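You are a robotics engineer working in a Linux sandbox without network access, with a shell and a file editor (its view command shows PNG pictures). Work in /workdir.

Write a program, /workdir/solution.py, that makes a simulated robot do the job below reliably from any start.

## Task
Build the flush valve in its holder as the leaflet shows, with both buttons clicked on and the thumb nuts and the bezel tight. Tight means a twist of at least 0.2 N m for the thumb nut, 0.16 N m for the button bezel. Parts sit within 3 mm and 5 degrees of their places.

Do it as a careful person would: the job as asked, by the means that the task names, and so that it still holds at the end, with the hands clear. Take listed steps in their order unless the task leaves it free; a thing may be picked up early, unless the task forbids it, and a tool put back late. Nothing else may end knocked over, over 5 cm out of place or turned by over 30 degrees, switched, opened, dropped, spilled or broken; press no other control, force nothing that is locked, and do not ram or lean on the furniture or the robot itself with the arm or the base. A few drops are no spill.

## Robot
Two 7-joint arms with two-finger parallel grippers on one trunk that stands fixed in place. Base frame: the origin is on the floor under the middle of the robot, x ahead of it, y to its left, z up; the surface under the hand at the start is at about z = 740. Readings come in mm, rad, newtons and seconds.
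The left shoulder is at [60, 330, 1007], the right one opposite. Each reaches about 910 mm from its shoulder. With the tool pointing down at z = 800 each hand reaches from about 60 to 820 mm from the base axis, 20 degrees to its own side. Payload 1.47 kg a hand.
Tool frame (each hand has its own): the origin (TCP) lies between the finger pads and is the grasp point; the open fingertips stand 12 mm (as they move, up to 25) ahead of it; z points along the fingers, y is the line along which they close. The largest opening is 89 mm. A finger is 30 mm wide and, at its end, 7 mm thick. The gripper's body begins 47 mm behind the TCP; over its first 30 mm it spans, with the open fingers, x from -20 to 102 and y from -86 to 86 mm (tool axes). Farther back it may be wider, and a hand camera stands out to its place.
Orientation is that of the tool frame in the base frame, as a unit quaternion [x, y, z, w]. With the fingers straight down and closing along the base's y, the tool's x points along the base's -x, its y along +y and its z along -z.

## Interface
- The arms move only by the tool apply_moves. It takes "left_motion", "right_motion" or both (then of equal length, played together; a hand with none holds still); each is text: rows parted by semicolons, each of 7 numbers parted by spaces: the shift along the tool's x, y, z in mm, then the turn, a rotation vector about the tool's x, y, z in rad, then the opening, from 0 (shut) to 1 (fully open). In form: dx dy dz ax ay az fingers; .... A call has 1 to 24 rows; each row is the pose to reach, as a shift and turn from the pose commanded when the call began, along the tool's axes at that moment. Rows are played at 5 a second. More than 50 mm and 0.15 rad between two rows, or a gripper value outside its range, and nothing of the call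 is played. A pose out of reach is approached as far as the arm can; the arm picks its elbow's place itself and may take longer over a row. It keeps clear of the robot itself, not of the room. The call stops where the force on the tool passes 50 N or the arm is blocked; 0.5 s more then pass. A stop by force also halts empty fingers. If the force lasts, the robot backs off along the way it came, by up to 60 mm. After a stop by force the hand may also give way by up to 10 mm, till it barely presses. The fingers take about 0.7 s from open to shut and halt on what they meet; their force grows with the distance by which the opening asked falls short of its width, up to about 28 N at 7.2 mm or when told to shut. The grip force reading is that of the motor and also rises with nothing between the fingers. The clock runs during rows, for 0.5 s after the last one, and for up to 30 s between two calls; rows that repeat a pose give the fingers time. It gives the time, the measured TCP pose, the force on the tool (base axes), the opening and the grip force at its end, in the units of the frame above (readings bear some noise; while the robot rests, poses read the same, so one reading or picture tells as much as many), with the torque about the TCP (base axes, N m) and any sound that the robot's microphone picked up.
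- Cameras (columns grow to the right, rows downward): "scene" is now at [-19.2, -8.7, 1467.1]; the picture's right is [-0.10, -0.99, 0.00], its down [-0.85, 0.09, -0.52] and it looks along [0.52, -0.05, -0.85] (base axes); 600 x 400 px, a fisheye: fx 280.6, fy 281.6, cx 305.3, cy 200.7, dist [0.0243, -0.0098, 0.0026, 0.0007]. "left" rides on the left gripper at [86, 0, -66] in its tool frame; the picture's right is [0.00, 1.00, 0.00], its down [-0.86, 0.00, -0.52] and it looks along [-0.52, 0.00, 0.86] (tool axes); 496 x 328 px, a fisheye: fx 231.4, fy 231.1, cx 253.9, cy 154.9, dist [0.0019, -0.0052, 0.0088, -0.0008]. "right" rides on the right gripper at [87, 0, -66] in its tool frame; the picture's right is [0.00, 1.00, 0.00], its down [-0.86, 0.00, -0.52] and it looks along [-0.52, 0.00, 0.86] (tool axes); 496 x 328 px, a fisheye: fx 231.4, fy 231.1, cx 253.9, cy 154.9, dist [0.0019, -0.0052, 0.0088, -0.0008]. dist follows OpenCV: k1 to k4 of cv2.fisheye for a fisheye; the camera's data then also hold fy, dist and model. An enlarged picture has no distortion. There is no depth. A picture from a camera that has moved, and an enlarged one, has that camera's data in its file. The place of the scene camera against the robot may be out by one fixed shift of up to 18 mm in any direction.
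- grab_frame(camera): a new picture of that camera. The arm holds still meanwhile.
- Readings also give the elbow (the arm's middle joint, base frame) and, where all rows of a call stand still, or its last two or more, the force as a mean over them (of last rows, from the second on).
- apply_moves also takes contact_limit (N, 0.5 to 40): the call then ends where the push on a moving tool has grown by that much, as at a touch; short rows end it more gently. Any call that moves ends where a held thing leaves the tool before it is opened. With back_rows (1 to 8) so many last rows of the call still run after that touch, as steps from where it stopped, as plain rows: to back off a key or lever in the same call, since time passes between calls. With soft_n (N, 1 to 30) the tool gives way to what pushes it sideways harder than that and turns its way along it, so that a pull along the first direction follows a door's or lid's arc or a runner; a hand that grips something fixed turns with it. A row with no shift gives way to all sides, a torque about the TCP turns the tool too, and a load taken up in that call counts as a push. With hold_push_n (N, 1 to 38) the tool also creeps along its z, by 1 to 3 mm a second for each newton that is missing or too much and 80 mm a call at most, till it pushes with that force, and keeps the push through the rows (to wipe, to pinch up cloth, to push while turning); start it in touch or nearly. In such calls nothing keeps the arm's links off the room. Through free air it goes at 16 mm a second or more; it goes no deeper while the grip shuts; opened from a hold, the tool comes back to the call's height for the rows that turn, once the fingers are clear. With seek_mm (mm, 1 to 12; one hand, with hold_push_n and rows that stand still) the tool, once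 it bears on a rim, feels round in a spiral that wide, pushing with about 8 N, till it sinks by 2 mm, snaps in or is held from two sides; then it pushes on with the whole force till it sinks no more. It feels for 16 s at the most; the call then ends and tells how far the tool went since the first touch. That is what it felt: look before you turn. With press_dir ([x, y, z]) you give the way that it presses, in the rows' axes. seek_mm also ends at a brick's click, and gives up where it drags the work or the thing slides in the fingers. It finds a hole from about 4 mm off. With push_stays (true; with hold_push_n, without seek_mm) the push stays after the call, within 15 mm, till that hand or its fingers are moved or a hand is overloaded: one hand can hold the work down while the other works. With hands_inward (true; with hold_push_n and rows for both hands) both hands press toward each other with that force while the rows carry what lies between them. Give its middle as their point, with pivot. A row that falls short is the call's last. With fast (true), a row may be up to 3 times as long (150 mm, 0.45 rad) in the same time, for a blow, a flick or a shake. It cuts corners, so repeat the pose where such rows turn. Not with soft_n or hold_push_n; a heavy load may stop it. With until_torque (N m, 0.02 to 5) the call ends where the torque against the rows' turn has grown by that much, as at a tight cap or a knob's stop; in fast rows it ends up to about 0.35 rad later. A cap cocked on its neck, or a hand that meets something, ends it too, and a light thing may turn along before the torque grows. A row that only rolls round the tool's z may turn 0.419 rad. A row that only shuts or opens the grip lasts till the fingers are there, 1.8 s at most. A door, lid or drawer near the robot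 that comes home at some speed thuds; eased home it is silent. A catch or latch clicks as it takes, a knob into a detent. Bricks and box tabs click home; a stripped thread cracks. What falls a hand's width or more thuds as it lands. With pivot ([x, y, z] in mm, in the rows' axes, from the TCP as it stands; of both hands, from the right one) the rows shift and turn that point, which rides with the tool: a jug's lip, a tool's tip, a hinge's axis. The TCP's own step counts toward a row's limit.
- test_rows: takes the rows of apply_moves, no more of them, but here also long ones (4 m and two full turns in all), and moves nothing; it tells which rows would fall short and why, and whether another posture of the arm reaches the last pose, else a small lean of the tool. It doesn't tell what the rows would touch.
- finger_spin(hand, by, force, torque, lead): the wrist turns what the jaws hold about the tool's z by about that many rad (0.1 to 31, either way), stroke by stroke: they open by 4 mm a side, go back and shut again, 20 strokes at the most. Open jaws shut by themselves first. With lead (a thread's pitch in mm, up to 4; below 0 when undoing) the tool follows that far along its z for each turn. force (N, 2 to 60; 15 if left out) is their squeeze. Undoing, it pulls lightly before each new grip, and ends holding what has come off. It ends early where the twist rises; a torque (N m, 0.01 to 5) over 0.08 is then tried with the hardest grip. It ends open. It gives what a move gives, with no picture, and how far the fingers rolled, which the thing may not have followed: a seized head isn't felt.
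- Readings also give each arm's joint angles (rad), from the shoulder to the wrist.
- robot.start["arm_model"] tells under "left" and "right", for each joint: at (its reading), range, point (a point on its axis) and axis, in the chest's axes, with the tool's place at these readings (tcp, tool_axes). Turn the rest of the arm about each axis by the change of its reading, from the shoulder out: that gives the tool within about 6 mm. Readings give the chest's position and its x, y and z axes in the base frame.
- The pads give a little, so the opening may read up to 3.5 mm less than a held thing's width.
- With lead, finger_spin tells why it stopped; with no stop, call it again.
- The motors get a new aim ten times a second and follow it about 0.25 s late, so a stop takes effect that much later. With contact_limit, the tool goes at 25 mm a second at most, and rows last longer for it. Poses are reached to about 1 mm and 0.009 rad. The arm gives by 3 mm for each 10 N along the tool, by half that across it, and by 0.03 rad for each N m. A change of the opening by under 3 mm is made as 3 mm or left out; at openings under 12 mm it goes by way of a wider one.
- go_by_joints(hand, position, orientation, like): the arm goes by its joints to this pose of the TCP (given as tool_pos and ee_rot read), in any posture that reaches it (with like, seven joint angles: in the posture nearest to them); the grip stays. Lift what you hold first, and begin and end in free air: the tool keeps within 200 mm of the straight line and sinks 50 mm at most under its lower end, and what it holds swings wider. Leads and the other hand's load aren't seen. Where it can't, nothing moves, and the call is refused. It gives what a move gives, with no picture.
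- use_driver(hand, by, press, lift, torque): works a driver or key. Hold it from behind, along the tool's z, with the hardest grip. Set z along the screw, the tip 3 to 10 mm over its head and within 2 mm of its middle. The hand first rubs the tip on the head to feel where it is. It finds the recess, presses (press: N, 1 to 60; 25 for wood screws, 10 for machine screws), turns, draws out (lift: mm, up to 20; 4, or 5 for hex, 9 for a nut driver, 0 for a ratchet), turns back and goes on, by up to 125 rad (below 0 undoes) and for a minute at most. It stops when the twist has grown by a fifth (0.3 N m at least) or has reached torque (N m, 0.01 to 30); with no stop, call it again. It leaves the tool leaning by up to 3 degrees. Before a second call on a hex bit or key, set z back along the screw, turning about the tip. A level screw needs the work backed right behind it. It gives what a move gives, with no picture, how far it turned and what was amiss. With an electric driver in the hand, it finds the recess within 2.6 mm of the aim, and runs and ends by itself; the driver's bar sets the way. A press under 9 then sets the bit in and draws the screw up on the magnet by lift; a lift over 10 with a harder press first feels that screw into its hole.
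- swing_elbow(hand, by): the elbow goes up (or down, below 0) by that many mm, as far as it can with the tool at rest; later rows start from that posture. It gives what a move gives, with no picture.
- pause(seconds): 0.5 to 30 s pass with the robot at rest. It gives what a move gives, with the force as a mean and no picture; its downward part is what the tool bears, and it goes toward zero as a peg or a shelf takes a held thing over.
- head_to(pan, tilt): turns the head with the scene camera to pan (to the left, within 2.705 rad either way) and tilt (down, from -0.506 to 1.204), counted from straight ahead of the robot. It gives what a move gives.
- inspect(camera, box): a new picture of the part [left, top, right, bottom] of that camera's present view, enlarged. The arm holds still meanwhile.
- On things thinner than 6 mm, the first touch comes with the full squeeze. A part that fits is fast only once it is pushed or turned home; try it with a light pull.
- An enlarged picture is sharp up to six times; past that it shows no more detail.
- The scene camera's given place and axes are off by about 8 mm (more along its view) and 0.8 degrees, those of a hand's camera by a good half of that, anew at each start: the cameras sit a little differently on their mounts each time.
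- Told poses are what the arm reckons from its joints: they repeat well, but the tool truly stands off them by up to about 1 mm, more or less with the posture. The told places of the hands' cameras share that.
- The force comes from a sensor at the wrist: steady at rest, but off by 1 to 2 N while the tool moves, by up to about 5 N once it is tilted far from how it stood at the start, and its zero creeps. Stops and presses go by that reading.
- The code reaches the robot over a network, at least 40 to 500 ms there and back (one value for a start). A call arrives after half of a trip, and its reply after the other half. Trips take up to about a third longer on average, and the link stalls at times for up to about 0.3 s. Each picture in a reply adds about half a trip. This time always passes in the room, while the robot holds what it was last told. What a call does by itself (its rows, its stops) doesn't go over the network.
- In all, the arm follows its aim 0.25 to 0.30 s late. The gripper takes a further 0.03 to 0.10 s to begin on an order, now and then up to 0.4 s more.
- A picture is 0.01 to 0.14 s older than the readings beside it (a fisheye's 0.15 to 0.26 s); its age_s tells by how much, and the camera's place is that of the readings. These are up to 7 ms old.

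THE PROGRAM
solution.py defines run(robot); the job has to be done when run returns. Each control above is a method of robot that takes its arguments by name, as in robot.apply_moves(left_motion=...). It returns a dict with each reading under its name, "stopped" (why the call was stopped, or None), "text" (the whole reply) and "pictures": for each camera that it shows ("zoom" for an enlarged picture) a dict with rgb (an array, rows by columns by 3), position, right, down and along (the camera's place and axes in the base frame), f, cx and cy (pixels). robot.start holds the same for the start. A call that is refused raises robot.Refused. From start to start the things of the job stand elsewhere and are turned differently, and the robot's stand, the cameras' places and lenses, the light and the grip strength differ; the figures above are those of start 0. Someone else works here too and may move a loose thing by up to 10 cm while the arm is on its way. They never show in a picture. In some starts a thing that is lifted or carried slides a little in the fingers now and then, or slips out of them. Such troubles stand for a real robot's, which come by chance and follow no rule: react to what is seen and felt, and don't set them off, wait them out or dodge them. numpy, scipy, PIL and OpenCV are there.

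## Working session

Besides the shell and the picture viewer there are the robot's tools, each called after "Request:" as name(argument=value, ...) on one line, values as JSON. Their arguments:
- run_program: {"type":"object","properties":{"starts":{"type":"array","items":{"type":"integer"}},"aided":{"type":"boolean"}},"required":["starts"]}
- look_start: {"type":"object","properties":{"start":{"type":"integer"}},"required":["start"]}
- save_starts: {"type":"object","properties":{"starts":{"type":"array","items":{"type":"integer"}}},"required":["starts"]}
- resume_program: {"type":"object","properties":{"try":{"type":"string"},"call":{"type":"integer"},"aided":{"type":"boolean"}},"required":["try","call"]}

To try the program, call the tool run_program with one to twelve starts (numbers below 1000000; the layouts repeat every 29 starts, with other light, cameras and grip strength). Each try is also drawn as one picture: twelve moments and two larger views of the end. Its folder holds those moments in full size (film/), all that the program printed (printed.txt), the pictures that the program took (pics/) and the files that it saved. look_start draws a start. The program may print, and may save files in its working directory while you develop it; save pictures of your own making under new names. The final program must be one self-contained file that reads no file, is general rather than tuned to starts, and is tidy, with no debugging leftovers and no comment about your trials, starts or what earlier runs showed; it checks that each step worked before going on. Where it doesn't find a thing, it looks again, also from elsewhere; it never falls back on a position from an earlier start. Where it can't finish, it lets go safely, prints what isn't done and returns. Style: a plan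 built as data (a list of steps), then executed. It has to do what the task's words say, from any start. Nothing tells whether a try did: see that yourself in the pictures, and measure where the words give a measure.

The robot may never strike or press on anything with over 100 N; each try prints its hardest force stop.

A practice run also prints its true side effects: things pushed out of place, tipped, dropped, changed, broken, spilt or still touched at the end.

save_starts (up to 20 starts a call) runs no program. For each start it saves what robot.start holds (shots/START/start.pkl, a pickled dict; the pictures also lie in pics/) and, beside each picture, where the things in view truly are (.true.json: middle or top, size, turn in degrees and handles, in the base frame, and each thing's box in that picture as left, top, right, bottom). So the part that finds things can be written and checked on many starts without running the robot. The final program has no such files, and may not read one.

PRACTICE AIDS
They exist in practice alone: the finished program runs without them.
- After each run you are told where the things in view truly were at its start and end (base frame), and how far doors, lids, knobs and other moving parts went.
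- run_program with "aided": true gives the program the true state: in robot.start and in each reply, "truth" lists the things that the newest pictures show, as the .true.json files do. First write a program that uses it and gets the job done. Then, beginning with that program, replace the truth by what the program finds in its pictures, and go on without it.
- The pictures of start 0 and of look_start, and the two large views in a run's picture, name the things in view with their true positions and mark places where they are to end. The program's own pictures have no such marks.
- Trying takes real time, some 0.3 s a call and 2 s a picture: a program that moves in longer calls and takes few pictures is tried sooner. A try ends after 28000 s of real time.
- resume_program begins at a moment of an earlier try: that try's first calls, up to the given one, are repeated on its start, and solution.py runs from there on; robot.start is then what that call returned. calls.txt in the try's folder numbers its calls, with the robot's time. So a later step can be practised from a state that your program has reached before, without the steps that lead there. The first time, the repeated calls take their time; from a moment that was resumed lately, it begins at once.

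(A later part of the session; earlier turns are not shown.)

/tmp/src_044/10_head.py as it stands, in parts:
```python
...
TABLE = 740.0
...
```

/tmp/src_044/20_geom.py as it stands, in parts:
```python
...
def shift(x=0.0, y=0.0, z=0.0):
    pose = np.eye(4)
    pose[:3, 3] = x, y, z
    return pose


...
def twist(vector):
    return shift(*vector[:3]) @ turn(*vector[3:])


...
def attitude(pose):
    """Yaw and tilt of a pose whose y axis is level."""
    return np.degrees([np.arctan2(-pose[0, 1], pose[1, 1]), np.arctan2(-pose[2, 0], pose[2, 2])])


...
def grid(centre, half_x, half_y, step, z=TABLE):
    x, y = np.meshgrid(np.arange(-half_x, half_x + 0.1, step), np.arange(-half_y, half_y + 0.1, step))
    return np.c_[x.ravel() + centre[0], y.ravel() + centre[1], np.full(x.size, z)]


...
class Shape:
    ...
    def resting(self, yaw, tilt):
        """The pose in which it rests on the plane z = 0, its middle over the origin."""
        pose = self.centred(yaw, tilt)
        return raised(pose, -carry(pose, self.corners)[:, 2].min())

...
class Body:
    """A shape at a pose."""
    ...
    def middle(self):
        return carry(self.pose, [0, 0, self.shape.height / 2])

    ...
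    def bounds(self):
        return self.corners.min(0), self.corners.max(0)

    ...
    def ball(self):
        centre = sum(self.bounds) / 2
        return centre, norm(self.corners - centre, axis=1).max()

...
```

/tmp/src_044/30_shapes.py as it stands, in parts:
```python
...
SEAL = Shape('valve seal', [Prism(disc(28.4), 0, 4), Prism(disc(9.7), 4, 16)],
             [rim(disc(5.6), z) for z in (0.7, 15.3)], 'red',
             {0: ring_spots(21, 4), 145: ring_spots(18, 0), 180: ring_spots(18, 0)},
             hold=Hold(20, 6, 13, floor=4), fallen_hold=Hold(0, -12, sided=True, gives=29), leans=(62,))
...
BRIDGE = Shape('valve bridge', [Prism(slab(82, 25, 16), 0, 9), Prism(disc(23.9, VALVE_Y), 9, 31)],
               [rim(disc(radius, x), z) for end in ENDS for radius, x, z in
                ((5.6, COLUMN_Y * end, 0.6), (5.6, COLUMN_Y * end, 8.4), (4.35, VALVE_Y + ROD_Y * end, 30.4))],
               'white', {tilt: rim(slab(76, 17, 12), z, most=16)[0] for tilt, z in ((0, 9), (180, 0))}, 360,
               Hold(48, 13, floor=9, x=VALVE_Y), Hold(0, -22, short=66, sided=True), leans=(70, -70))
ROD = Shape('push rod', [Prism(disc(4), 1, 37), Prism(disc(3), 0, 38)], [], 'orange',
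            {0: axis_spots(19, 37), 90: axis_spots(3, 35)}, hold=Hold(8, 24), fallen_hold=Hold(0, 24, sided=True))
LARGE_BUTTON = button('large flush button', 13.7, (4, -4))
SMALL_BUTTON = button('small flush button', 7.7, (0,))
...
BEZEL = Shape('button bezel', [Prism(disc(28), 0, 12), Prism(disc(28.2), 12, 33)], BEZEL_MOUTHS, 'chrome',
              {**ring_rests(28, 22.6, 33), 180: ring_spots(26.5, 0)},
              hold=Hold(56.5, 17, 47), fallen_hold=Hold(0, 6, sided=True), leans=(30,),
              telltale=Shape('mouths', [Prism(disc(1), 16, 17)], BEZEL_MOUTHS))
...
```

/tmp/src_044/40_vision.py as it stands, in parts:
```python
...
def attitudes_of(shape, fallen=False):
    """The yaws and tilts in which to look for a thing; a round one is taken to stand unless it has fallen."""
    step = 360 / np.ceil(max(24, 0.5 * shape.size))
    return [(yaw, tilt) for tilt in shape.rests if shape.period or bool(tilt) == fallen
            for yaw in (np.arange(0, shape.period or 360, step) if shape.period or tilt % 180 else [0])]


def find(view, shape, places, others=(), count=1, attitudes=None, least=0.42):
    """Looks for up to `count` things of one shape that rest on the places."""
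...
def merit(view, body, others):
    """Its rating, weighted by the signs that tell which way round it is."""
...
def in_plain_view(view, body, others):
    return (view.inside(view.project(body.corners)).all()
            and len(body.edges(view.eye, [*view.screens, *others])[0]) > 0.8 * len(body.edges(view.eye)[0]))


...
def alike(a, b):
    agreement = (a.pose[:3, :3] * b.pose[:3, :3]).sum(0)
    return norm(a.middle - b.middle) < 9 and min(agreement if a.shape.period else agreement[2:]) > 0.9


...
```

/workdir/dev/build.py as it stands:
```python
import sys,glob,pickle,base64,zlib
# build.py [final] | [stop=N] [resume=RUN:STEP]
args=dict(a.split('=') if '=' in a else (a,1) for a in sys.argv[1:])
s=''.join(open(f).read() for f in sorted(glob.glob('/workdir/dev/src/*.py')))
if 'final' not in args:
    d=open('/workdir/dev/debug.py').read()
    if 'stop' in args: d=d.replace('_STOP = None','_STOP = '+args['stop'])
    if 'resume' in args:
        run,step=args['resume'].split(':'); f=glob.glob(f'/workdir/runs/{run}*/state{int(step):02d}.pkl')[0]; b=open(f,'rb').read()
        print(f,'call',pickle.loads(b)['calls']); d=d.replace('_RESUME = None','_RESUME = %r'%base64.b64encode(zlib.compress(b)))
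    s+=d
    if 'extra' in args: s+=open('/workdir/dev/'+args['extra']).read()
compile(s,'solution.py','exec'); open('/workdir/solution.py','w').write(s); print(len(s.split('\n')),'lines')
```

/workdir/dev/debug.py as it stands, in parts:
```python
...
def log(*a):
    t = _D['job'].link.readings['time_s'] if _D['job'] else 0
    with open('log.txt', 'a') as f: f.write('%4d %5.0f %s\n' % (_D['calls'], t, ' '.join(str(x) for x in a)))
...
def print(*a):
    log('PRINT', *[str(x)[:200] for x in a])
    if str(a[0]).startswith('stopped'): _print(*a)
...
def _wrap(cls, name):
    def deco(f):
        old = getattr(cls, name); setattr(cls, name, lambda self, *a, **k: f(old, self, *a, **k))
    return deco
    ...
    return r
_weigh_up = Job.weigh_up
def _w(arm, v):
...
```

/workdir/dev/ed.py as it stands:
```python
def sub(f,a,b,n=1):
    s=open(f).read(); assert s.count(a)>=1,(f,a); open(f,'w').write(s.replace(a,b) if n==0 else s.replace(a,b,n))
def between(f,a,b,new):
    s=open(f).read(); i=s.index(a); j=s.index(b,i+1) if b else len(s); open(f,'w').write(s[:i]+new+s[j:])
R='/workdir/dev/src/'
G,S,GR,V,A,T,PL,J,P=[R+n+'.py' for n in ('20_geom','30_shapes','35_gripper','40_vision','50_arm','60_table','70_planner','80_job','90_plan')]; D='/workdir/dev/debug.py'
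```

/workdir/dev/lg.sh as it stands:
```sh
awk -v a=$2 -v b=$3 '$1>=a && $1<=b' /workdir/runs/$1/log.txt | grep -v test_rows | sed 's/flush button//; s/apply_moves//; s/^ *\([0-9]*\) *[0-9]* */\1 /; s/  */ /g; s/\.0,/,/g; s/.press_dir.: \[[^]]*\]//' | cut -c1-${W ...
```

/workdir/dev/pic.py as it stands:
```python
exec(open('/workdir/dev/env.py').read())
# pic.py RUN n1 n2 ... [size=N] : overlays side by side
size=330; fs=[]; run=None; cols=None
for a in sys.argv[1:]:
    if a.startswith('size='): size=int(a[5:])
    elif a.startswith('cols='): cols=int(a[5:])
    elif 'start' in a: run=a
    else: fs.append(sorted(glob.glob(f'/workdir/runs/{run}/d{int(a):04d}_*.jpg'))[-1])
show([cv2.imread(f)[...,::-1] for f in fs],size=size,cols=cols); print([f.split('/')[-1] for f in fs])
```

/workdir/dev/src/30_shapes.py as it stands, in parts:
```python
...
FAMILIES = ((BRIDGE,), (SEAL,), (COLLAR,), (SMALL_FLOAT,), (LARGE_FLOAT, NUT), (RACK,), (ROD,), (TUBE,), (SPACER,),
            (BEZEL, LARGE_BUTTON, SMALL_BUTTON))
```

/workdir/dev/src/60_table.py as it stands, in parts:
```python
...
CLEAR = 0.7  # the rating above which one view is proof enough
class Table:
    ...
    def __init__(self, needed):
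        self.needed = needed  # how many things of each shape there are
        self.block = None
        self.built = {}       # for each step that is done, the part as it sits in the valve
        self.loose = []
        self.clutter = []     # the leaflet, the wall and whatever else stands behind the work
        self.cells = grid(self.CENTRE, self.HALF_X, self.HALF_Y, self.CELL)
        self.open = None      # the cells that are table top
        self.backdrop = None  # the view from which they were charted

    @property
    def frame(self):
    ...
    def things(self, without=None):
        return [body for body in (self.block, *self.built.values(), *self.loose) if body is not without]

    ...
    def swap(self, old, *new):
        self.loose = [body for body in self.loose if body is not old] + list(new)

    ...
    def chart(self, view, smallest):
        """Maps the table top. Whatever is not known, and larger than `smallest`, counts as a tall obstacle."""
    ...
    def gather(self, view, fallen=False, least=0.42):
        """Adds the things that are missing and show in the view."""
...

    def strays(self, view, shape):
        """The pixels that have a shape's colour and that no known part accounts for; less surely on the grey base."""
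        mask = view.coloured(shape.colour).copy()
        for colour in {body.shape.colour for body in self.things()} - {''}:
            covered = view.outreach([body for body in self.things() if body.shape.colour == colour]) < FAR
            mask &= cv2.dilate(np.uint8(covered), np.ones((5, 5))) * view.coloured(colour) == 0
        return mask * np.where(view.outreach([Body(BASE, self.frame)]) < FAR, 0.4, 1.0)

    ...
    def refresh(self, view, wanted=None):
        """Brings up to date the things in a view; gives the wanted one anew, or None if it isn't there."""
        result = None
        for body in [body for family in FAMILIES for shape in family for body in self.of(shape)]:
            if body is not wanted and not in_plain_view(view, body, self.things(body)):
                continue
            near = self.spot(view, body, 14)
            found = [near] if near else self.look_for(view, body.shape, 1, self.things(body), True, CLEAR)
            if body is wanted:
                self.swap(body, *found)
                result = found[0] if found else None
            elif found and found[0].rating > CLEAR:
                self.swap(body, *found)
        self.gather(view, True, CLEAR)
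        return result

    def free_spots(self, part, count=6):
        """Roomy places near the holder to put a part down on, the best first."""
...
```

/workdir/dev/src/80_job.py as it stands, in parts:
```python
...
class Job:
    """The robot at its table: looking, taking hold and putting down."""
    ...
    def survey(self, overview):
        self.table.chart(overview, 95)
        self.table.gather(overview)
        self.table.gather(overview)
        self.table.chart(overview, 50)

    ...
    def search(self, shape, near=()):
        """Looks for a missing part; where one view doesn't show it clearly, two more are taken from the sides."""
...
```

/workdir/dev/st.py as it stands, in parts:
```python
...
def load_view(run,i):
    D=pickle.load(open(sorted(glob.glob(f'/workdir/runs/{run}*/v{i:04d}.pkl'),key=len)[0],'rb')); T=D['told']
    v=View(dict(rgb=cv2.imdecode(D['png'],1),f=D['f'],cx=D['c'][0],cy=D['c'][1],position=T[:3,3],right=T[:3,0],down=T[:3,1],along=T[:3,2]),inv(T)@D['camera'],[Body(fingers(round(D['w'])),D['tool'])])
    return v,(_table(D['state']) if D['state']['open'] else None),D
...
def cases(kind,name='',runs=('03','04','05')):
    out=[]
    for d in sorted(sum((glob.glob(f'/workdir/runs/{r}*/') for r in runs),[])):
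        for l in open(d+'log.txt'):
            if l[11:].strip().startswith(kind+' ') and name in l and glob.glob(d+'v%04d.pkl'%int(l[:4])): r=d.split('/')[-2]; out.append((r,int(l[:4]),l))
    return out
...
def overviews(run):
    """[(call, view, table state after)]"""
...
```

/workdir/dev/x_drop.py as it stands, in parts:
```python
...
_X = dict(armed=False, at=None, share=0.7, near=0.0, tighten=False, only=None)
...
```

View /tmp/t.png

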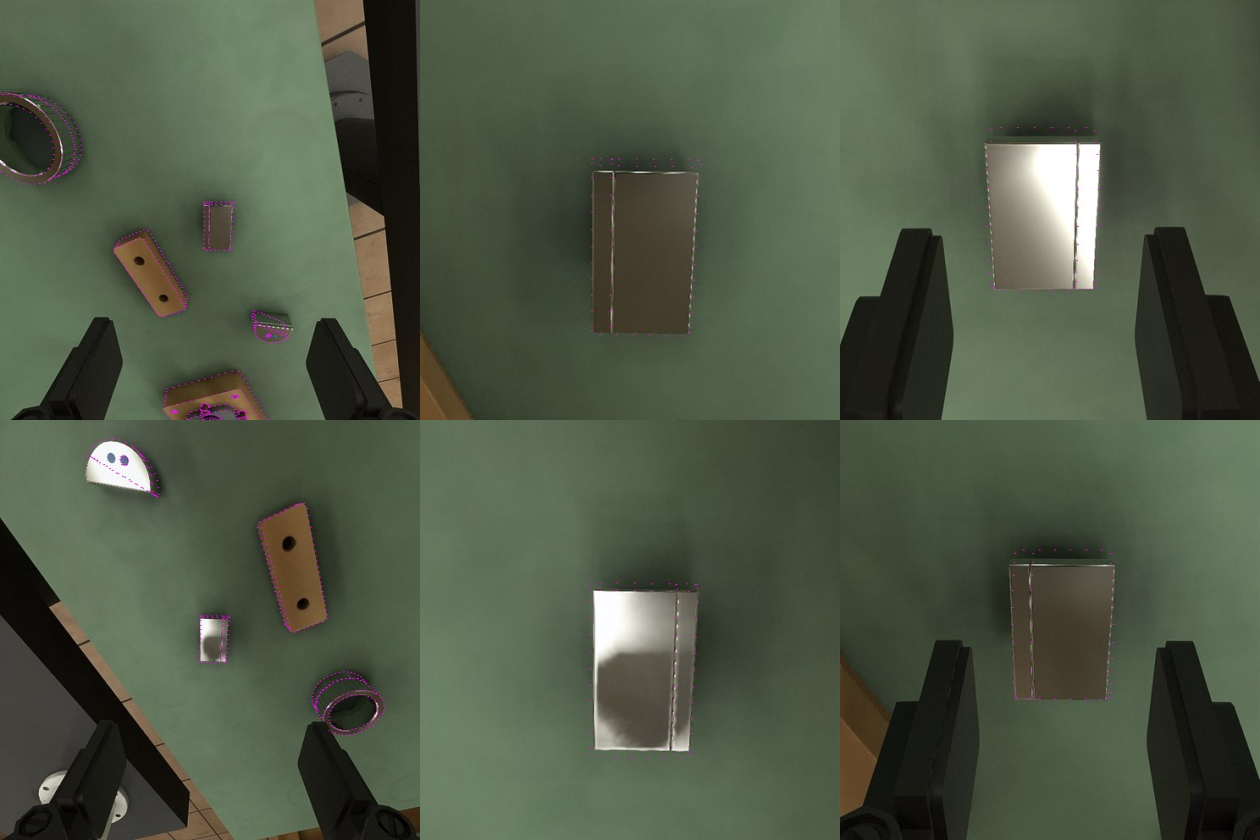

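```bash
cd /workdir && cat > dev/t_twin.py <<'EOF'
exec(open('/workdir/dev/st.py').read())
import sys
part=int(sys.argv[1]); C=cases('refresh','flush',('040','041','042','043','044'))+cases('spot','flush',('040','043','044'))
for r,n,l in sorted(C)[part::2]:
    v,tb,D=load_view(r,n)
    m=re.search(r'(\w+) flush button \[(.*?)\] rot\[(.*?)\]',l)
    b=Body(LARGE_BUTTON if m.group(1)=='large' else SMALL_BUTTON,twist(np.r_[np.array(m.group(2).split(),float),np.array(m.group(3).split(),float)]))
    T=[t for t in D['truth'] if 'flush' in t['name']]
    if not T: continue
    t=min(T,key=lambda t:norm(np.array(t['centre'])-b.ball[0]))
    if norm(np.array(t['centre'])-b.ball[0])>20: continue
    tb.loose=[o for o in tb.loose if norm(o.middle-b.middle)>25]
    out=[]
    for s in (LARGE_BUTTON,SMALL_BUTTON)[::1 if t['name'][0]=='l' else -1]:
        w=14 if 'refresh' in l else 7
        f=find(v,s,grid(b.middle,w,w,w/7,TABLE),tb.things(),1,attitudes_of(s,True),0.3)
        out.append((f[0].rating,merit(v,f[0],tb.things()),attitude(f[0].pose)[1]) if f else (0,0,0))
    print(r,n,l[11:].split()[0],t['name'][0],'t%d'%t['tilt'],*['r%.2f m%.2f t%d |'%o for o in out],'ratio %.2f'%(out[1][1]/max(out[0][1],.01)),flush=True)
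EOF
(python dev/t_twin.py 0 > /tmp/tw0.txt &  python dev/t_twin.py 1 > /tmp/tw1.txt; wait); cat /tmp/tw0.txt /tmp/tw1.txt | wc -l; cat /tmp/tw0.txt /tmp/tw1.txt | awk '{print $NF, $0}' | sort -rn | head -50 | cut -d' ' -f2-
```

```text
0Traceback (most recent call last):
  File "/workdir/dev/t_twin.py", line 3, in <module>
    part=int(sys.argv[1]); C=cases('refresh','flush',('040','041','042','043','044'))+cases('spot','flush',('040','043','044'))
                             ~~~~~^^^^^^^^^^^^^^^^^^^^^^^^^^^^^^^^^^^^^^^^^^^^^^^^^^^
  File "<string>", line 18, in cases
FileNotFoundError: [Errno 2] No such file or directory: '/workdir/runs/042_start1/log.txt'
Traceback (most recent call last):
  File "/workdir/dev/t_twin.py", line 3, in <module>
    part=int(sys.argv[1]); C=cases('refresh','flush',('040','041','042','043','044'))+cases('spot','flush',('040','043','044'))
                             ~~~~~^^^^^^^^^^^^^^^^^^^^^^^^^^^^^^^^^^^^^^^^^^^^^^^^^^^
  File "<string>", line 18, in cases
FileNotFoundError: [Errno 2] No such file or directory: '/workdir/runs/042_start1/log.txt'
```

```bash
cd /workdir && sed -i "s/for l in open(d+'log.txt'):/for l in (open(d+'log.txt') if glob.glob(d+'log.txt') else ()):/" dev/st.py && (timeout 550 python dev/t_twin.py 0 > /tmp/tw0.txt &  timeout 550 python dev/t_twin.py 1 > /tmp/tw1.txt; wait); cat /tmp/tw0.txt /tmp/tw1.txt | wc -l; cat /tmp/tw0.txt /tmp/tw1.txt | awk '{print $NF, $0}' | sort -rn | head -50 | cut -d' ' -f2-
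```

```text
426
043_start4 789 refresh l t90 r0.81 m0.74 t-89 | r0.94 m1.26 t90 | ratio 1.71
043_start12 1033 spot s t90 r0.47 m0.47 t-89 | r0.61 m0.69 t-90 | ratio 1.48
043_start4 791 spot l t90 r0.67 m0.92 t90 | r0.89 m1.23 t90 | ratio 1.34
043_start4 826 spot l t90 r0.62 m0.73 t90 | r0.73 m0.89 t90 | ratio 1.22
043_start4 819 refresh l t90 r0.71 m0.87 t90 | r0.78 m1.04 t90 | ratio 1.19
040_start12 712 refresh s t90 r0.71 m0.59 t90 | r0.64 m0.69 t-89 | ratio 1.18
043_start12 1051 refresh s t90 r0.71 m0.66 t-90 | r0.71 m0.78 t-89 | ratio 1.17
043_start12 1022 refresh s t90 r0.49 m0.44 t0 | r0.56 m0.52 t-90 | ratio 1.17
044_start17 640 spot s t90 r0.82 m0.81 t90 | r0.66 m0.91 t90 | ratio 1.12
044_start17 638 refresh s t90 r0.79 m0.68 t-90 | r0.58 m0.73 t90 | ratio 1.09
043_start4 830 spot l t90 r0.65 m0.78 t0 | r0.69 m0.83 t90 | ratio 1.07
043_start4 796 spot l t90 r0.84 m1.00 t-89 | r0.75 m1.04 t89 | ratio 1.05
044_start18 667 refresh s t90 r0.79 m1.01 t89 | r0.63 m1.02 t90 | ratio 1.01
043_start4 821 spot l t90 r0.93 m1.19 t90 | r0.87 m1.20 t90 | ratio 1.01
040_start13 675 spot s t90 r0.70 m0.60 t-90 | r0.54 m0.60 t90 | ratio 1.00
044_start11 666 refresh s t90 r0.84 m1.05 t89 | r0.80 m1.03 t89 | ratio 0.98
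044_start3 597 refresh l t0 r0.89 m1.45 t0 | r0.86 m1.40 t0 | ratio 0.97
044_start9 695 spot l t0 r0.91 m1.54 t0 | r0.88 m1.48 t0 | ratio 0.96
044_start19 655 refresh s t90 r0.86 m1.04 t89 | r0.74 m0.99 t90 | ratio 0.95
043_start4 800 spot l t90 r0.74 m0.97 t90 | r0.72 m0.92 t89 | ratio 0.95
040_start16 709 spot l t0 r0.92 m1.59 t0 | r0.89 m1.48 t0 | ratio 0.93
040_start13 600 spot l t0 r0.87 m1.08 t0 | r0.82 m1.01 t0 | ratio 0.93
044_start8 599 refresh s t90 r0.84 m1.11 t89 | r0.76 m0.99 t90 | ratio 0.89
041_start4 940 refresh l t90 r0.67 m0.61 t179 | r0.54 m0.55 t0 | ratio 0.89
044_start9 800 refresh s t90 r0.77 m0.68 t-89 | r0.56 m0.60 t90 | ratio 0.88
044_start5 574 spot l t0 r0.96 m1.66 t0 | r0.88 m1.46 t0 | ratio 0.88
044_start4 58 spot l t0 r0.97 m1.67 t0 | r0.86 m1.48 t0 | ratio 0.88
043_start11 1620 spot l t0 r0.98 m1.69 t0 | r0.91 m1.48 t0 | ratio 0.88
044_start4 54 spot l t0 r0.96 m1.64 t0 | r0.87 m1.43 t0 | ratio 0.87
044_start17 590 spot l t0 r0.81 m1.37 t0 | r0.75 m1.19 t0 | ratio 0.87
044_start11 554 refresh l t0 r0.85 m1.14 t0 | r0.81 m1.00 t0 | ratio 0.87
040_start6 622 refresh s t90 r0.90 m1.21 t90 | r0.79 m1.06 t90 | ratio 0.87
044_start3 608 spot l t0 r0.99 m1.55 t0 | r0.88 m1.33 t0 | ratio 0.86
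044_start18 633 refresh s t90 r0.93 m1.24 t90 | r0.81 m1.06 t90 | ratio 0.86
044_start1 588 spot l t0 r0.98 m1.48 t0 | r0.84 m1.27 t0 | ratio 0.86
043_start4 58 spot l t0 r0.98 m1.69 t0 | r0.87 m1.46 t0 | ratio 0.86
040_start16 733 spot l t0 r0.92 m1.58 t0 | r0.86 m1.36 t0 | ratio 0.86
044_start11 668 spot s t90 r0.91 m1.21 t89 | r0.81 m1.03 t89 | ratio 0.85
043_start9 765 refresh l t0 r0.74 m1.17 t0 | r0.69 m1.00 t0 | ratio 0.85
040_start10 576 spot l t0 r0.82 m1.38 t0 | r0.74 m1.17 t0 | ratio 0.85
044_start9 807 spot s t90 r0.93 m1.29 t90 | r0.78 m1.08 t90 | ratio 0.84
044_start5 563 refresh l t0 r0.82 m1.32 t0 | r0.74 m1.11 t0 | ratio 0.84
044_start19 574 spot l t0 r0.92 m1.58 t0 | r0.89 m1.32 t0 | ratio 0.84
043_start4 54 spot l t0 r0.97 m1.67 t0 | r0.87 m1.40 t0 | ratio 0.84
041_start4 969 refresh l t90 r0.77 m0.81 t-90 | r0.74 m0.68 t-90 | ratio 0.84
044_start9 684 refresh l t0 r0.81 m1.25 t0 | r0.72 m1.04 t0 | ratio 0.83
044_start8 627 refresh s t90 r0.81 m1.00 t90 | r0.73 m0.83 t90 | ratio 0.83
044_start3 691 spot s t90 r0.86 m1.13 t90 | r0.68 m0.94 t90 | ratio 0.83
044_start17 594 spot l t0 r0.91 m1.57 t0 | r0.79 m1.30 t0 | ratio 0.83
043_start4 47 refresh l t0 r0.93 m1.49 t0 | r0.80 m1.25 t0 | ratio 0.83
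```

```bash
cd /workdir && bash dev/lg.sh 043_start4 780 832 | cut -c1-190 | head -30; python dev/pic.py 043_start4 789 791 796 819 821 826 size=420 cols=3
```

```text
783 refresh None
786 choose right [420.2 131.2 777.9] h79 t0.0 w24/38 -> [411.1 118.5 778.9] h150 t-0.0 cost 1.4 STOP 6.2s
789 refresh large [408.3 130.7 749. ] rot[ 11.1 89.5 -11.1] r0.59 truth [421, 130, 752.0] y77.0 t90 z738.0
791 spot large [409. 132.1 749. ] rot[ 10.6 89.5 -10.6] r0.64
792 choose right [420.7 129.4 777.9] h77 t0.0 w24/38 -> [411.1 118.5 778.9] h150 t-0.0 cost 1.4 STOP 4.4s
792 TAKE R0>
796 spot large [408.1 131.8 749. ] rot[ 10.4 89.6 -10.4] r0.71
800 spot large [408.6 131.2 749. ] rot[ 9.4 89.6 -9.4] r0.74
807 held large [404.9 107.7 820. ] rot[-43.5 83.5 51.1] r0.95 d [ 0.4 -0.4 -0.6 -0. 5.1 -0.5] truth [410, 119, 822.0] y150.0 t90 z809.0
815 choose left [420.7 134.4 771.3] h240 t60.0 w42/56 -> [ 416.8 -192.6 772.3] h210 t-30.0 cost 11.7 STOP 4.9s
819 refresh large [405.5 108.6 749. ] rot[-46. 81.2 46. ] r0.66 truth [411, 118, 752.0] y150.0 t90 z738.0
821 spot large [405.4 107.6 749. ] rot[-47.3 80.7 47.3] r0.93
822 choose left [420.7 134.9 771.3] h241 t60.0 w42/56 -> [ 416.8 -192.6 772.3] h210 t-30.0 cost 11.7 STOP 0.5s
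822 TAKE L60>
826 spot large [405.7 108.5 749. ] rot[-47.4 80.7 47.4] r0.62
830 spot large [406. 108.9 749. ] rot[-47.6 80.6 47.6] r0.89
['d0789_refresh.jpg', 'd0791_spot.jpg', 'd0796_spot.jpg', 'd0819_refresh.jpg', 'd0821_spot.jpg', 'd0826_spot.jpg']
```

View /tmp/t.png

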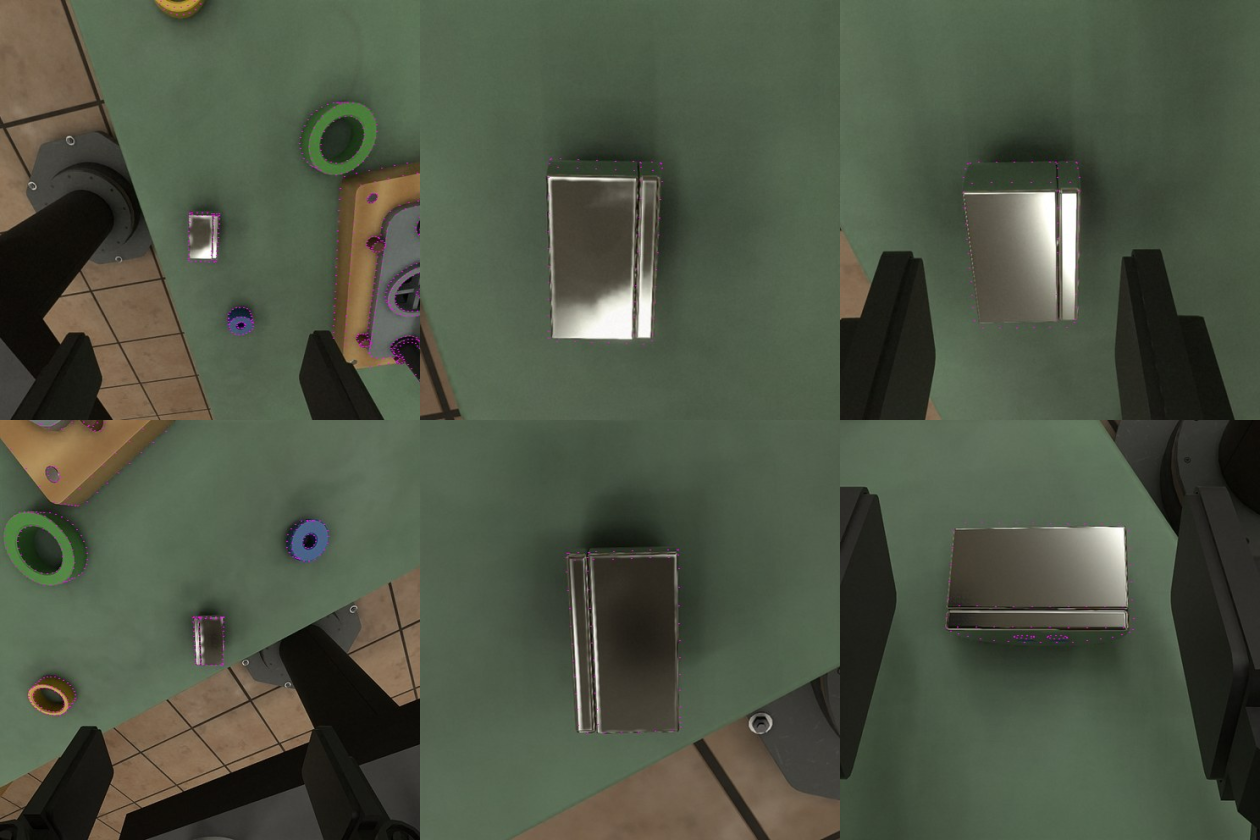

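```bash
cd /workdir && cat > /tmp/e1.py <<'EOF'
exec(open('/workdir/dev/ed.py').read())
sub(T,'''    def strays(self''','''    def sort_buttons(self, view):
        """The two buttons look much alike. They swap names as soon as all the views so far speak for that."""
        buttons = [body for body in self.loose if body.shape in TWINS]
        for body in buttons:
            others, places = self.things(body), grid(body.middle, 14, 14, 2, body.bounds[0][2])
            if in_plain_view(view, body, others):
                own, twin = (max([0.4] + [merit(view, seen, others) for seen in find(view, shape, places, others)])
                             for shape in (body.shape, TWINS[body.shape]))
                self.doubt += twin - own
        if self.doubt > 0 and not any(step.shape in TWINS for step in self.built):
            self.doubt = -self.doubt
            for body in buttons:
                place, twin = shift(*body.middle[:2], body.bounds[0][2]), TWINS[body.shape]
                self.swap(body, Body(twin, place @ twin.resting(*attitude(body.pose))))

    def strays(self''')
sub(T,'''        self.backdrop = None  # the view from which they were charted
''','''        self.backdrop = None  # the view from which they were charted
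        self.doubt = 0.0      # how much speaks for the buttons having been taken for each other
''')
sub(T,'''        self.gather(view, True, CLEAR)
        return result
''','''        self.gather(view, True, CLEAR)
        self.sort_buttons(view)
        return result if result in self.loose else None
''')
sub(J,'''        self.table.gather(overview)
        self.table.chart(overview, 50)''','''        self.table.gather(overview)
        self.table.sort_buttons(overview)
        self.table.chart(overview, 50)''')
sub(S,'''            (BEZEL, LARGE_BUTTON, SMALL_BUTTON))
''','''            (BEZEL, LARGE_BUTTON, SMALL_BUTTON))
TWINS = {LARGE_BUTTON: SMALL_BUTTON, SMALL_BUTTON: LARGE_BUTTON}
''')
sub(D,'''_weigh_up = Job.weigh_up''','''@_wrap(Table, 'sort_buttons')
def _(old, s, v):
    before, d = list(s.loose), s.doubt; old(s, v)
    if s.loose != before: log('PRINT buttons swapped %.2f' % s.doubt)
    elif d != s.doubt: log('  doubt %.2f' % s.doubt)
_weigh_up = Job.weigh_up''')
EOF
python /tmp/e1.py && cat > dev/t_twin2.py <<'EOF'
exec(open('/workdir/dev/st.py').read())
import sys
for d in sorted(glob.glob('/workdir/runs/04[0134]*/log.txt'))[::-1][int(sys.argv[1])::2]:
    r=d.split('/')[-2]
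    try: c,v,old=overviews(r)[0]
    except Exception as e: print(r,e); continue
    out=[]; t0=time.time(); old.doubt=-100; old.sort_buttons(v); out.append('O%d %.2f |'%(sum(b.shape in TWINS for b in old.loose),old.doubt+100))
    for _,n,l in cases('refresh','',(r+'/../'+r,))[:18]:
        if _!=r: continue
        v,tb,D=load_view(r,n); tb.doubt=-100; tb.sort_buttons(v)
        if tb.doubt!=-100: out.append('%.2f'%(tb.doubt+100))
    print(r,*out,'%.0fs'%(time.time()-t0),flush=True)
EOF
(timeout 550 python dev/t_twin2.py 0 > /tmp/tw0.txt &  timeout 550 python dev/t_twin2.py 1 > /tmp/tw1.txt; wait); cat /tmp/tw0.txt /tmp/tw1.txt
```

```text
044_start9 O2 -0.91 | -0.22 -0.51 -0.19 -0.30 -0.20 -0.19 -0.01 -0.65 5s
044_start5 O2 -0.97 | -0.78 -0.49 0.00 -0.49 -0.33 -0.32 -0.04 -0.70 -0.94 7s
044_start3 O2 -1.04 | -0.35 -1.40 -0.86 -0.07 -0.48 -0.38 5s
044_start18 O2 0.31 | 0.25 0.55 0.26 0.15 0.59 0.57 1.17 0.20 0.62 0.18 0.34 8s
044_start11 O2 -0.93 | -0.72 -0.61 -0.19 -0.49 -0.34 -0.28 -0.04 -0.91 5s
043_start9 O2 -0.80 | -0.12 -0.17 2s
043_start5 O2 -1.07 | 1s
043_start3 O2 -0.89 | -0.16 2s
043_start18 O2 -0.72 | -0.35 -0.27 -0.10 -0.02 -0.27 -0.18 -0.03 -0.30 -0.21 -0.40 -0.07 -0.23 -0.17 -0.39 -0.71 -0.65 11s
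043_start15 O2 -0.79 | -0.05 -0.29 0.03 0.05 -0.19 -0.21 -0.07 -0.16 -0.48 7s
043_start11 O2 -0.91 | -0.38 -0.09 -0.74 -0.42 -0.39 -0.41 -0.07 -0.19 -0.17 -0.13 7s
041_start9 O2 -1.04 | -0.17 -0.38 -0.08 2s
041_start5 O2 -1.08 | -0.21 -0.51 -0.51 3s
041_start3 O2 -0.84 | 1s
041_start18 O2 -0.74 | 1s
041_start11 O2 -0.92 | 1s
040_start7 O2 -0.58 | -0.37 -0.52 -0.15 -0.38 -0.80 -0.53 -0.93 6s
040_start2 O2 -0.08 | -0.26 -0.21 -0.05 -0.74 -0.77 -0.44 -0.23 -0.88 5s
040_start15 O2 -1.11 | 1s
040_start13 O2 -0.78 | -0.74 -0.23 -0.43 -0.51 -0.82 -0.79 -0.36 -0.44 -1.00 7s
040_start10 O2 -0.88 | -1.26 -0.89 -0.86 -0.26 -0.85 -0.41 -0.79 8s
044_start8 O2 -0.77 | -0.13 -0.25 -0.30 -0.24 -0.28 -0.14 -0.18 -0.78 6s
044_start4 O2 -0.33 | -0.28 -0.54 -0.72 -0.99 -0.40 -0.61 -0.85 -0.31 -0.35 -0.30 6s
044_start19 O2 -0.66 | -0.18 -0.26 -0.46 -0.06 -0.33 -0.23 -0.33 -0.09 -0.58 -0.48 6s
044_start17 O2 -1.02 | -0.52 -0.70 0.02 -1.03 -0.92 -0.35 0.11 -0.21 -0.84 6s
044_start1 O2 -0.10 | -0.47 -0.22 -0.82 -1.26 -0.38 -0.35 -0.81 -1.09 5s
043_start8 list index out of range
043_start4 O2 -0.09 | -0.22 -0.25 -0.16 -0.15 -0.20 -0.97 4s
043_start19 O2 -0.57 | -0.41 -0.26 -0.20 2s
043_start17 O2 -0.99 | -0.05 -0.07 -0.16 -0.01 -0.62 4s
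043_start12 O2 -0.41 | -0.37 -0.09 -0.13 -0.08 -0.30 -0.12 5s
043_start1 O2 -0.21 | 1s
041_start8 O2 -0.85 | -0.09 -0.38 -0.54 -0.24 -0.40 5s
041_start4 O2 -0.35 | -0.34 -0.30 0.01 0.07 -0.10 4s
041_start19 O2 -0.55 | -0.43 -0.20 -0.63 -0.56 -0.09 4s
041_start17 O2 -1.04 | -0.61 -0.89 3s
041_start1 O2 -0.17 | 1s
040_start6 O2 -0.23 | -0.47 -0.24 0.10 -0.45 -0.44 -0.38 -0.38 5s
040_start16 O2 -0.79 | -0.48 -0.40 -0.53 -0.32 -0.38 -0.34 -0.22 7s
040_start14 O2 -0.44 | -0.98 -1.10 -1.04 -0.60 -0.47 5s
040_start12 O2 -0.14 | -0.37 0.10 -0.37 -0.17 -0.35 -1.00 -0.36 6s
040_start0 O2 -0.37 | -0.88 -0.26 -0.61 -0.49 -0.44 -0.28 -0.68 -0.45 7s
```

```bash
cd /workdir && cp dev/x_drop.py dev/x_drop2.py && cat >> dev/x_drop2.py <<'EOF'
_X.update(skip=(3, 4, 5, 6, 7, 11, 12, 13, 14, 17, 18, 19, 20, 21, 22), spare=(8, 9), share=1.0, near=90.0, only=(SEAL, BRIDGE, ROD), count=Counter())
@_wrap(Job, 'fetch')
def _(old, s, step):
    m = old(s, step)
    if not m.grip.part.upright: _X['count'][step] = 9
    if step.shape in (SEAL, BRIDGE) and not m.stop:
        _X['count'][step] += 1; _X['armed'] = _X['count'][step] <= 4
    return m
EOF
python dev/build.py extra=x_drop2.py; rm -rf /tmp/src_046; cp -r dev/src /tmp/src_046
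```

```text
2496 lines
```

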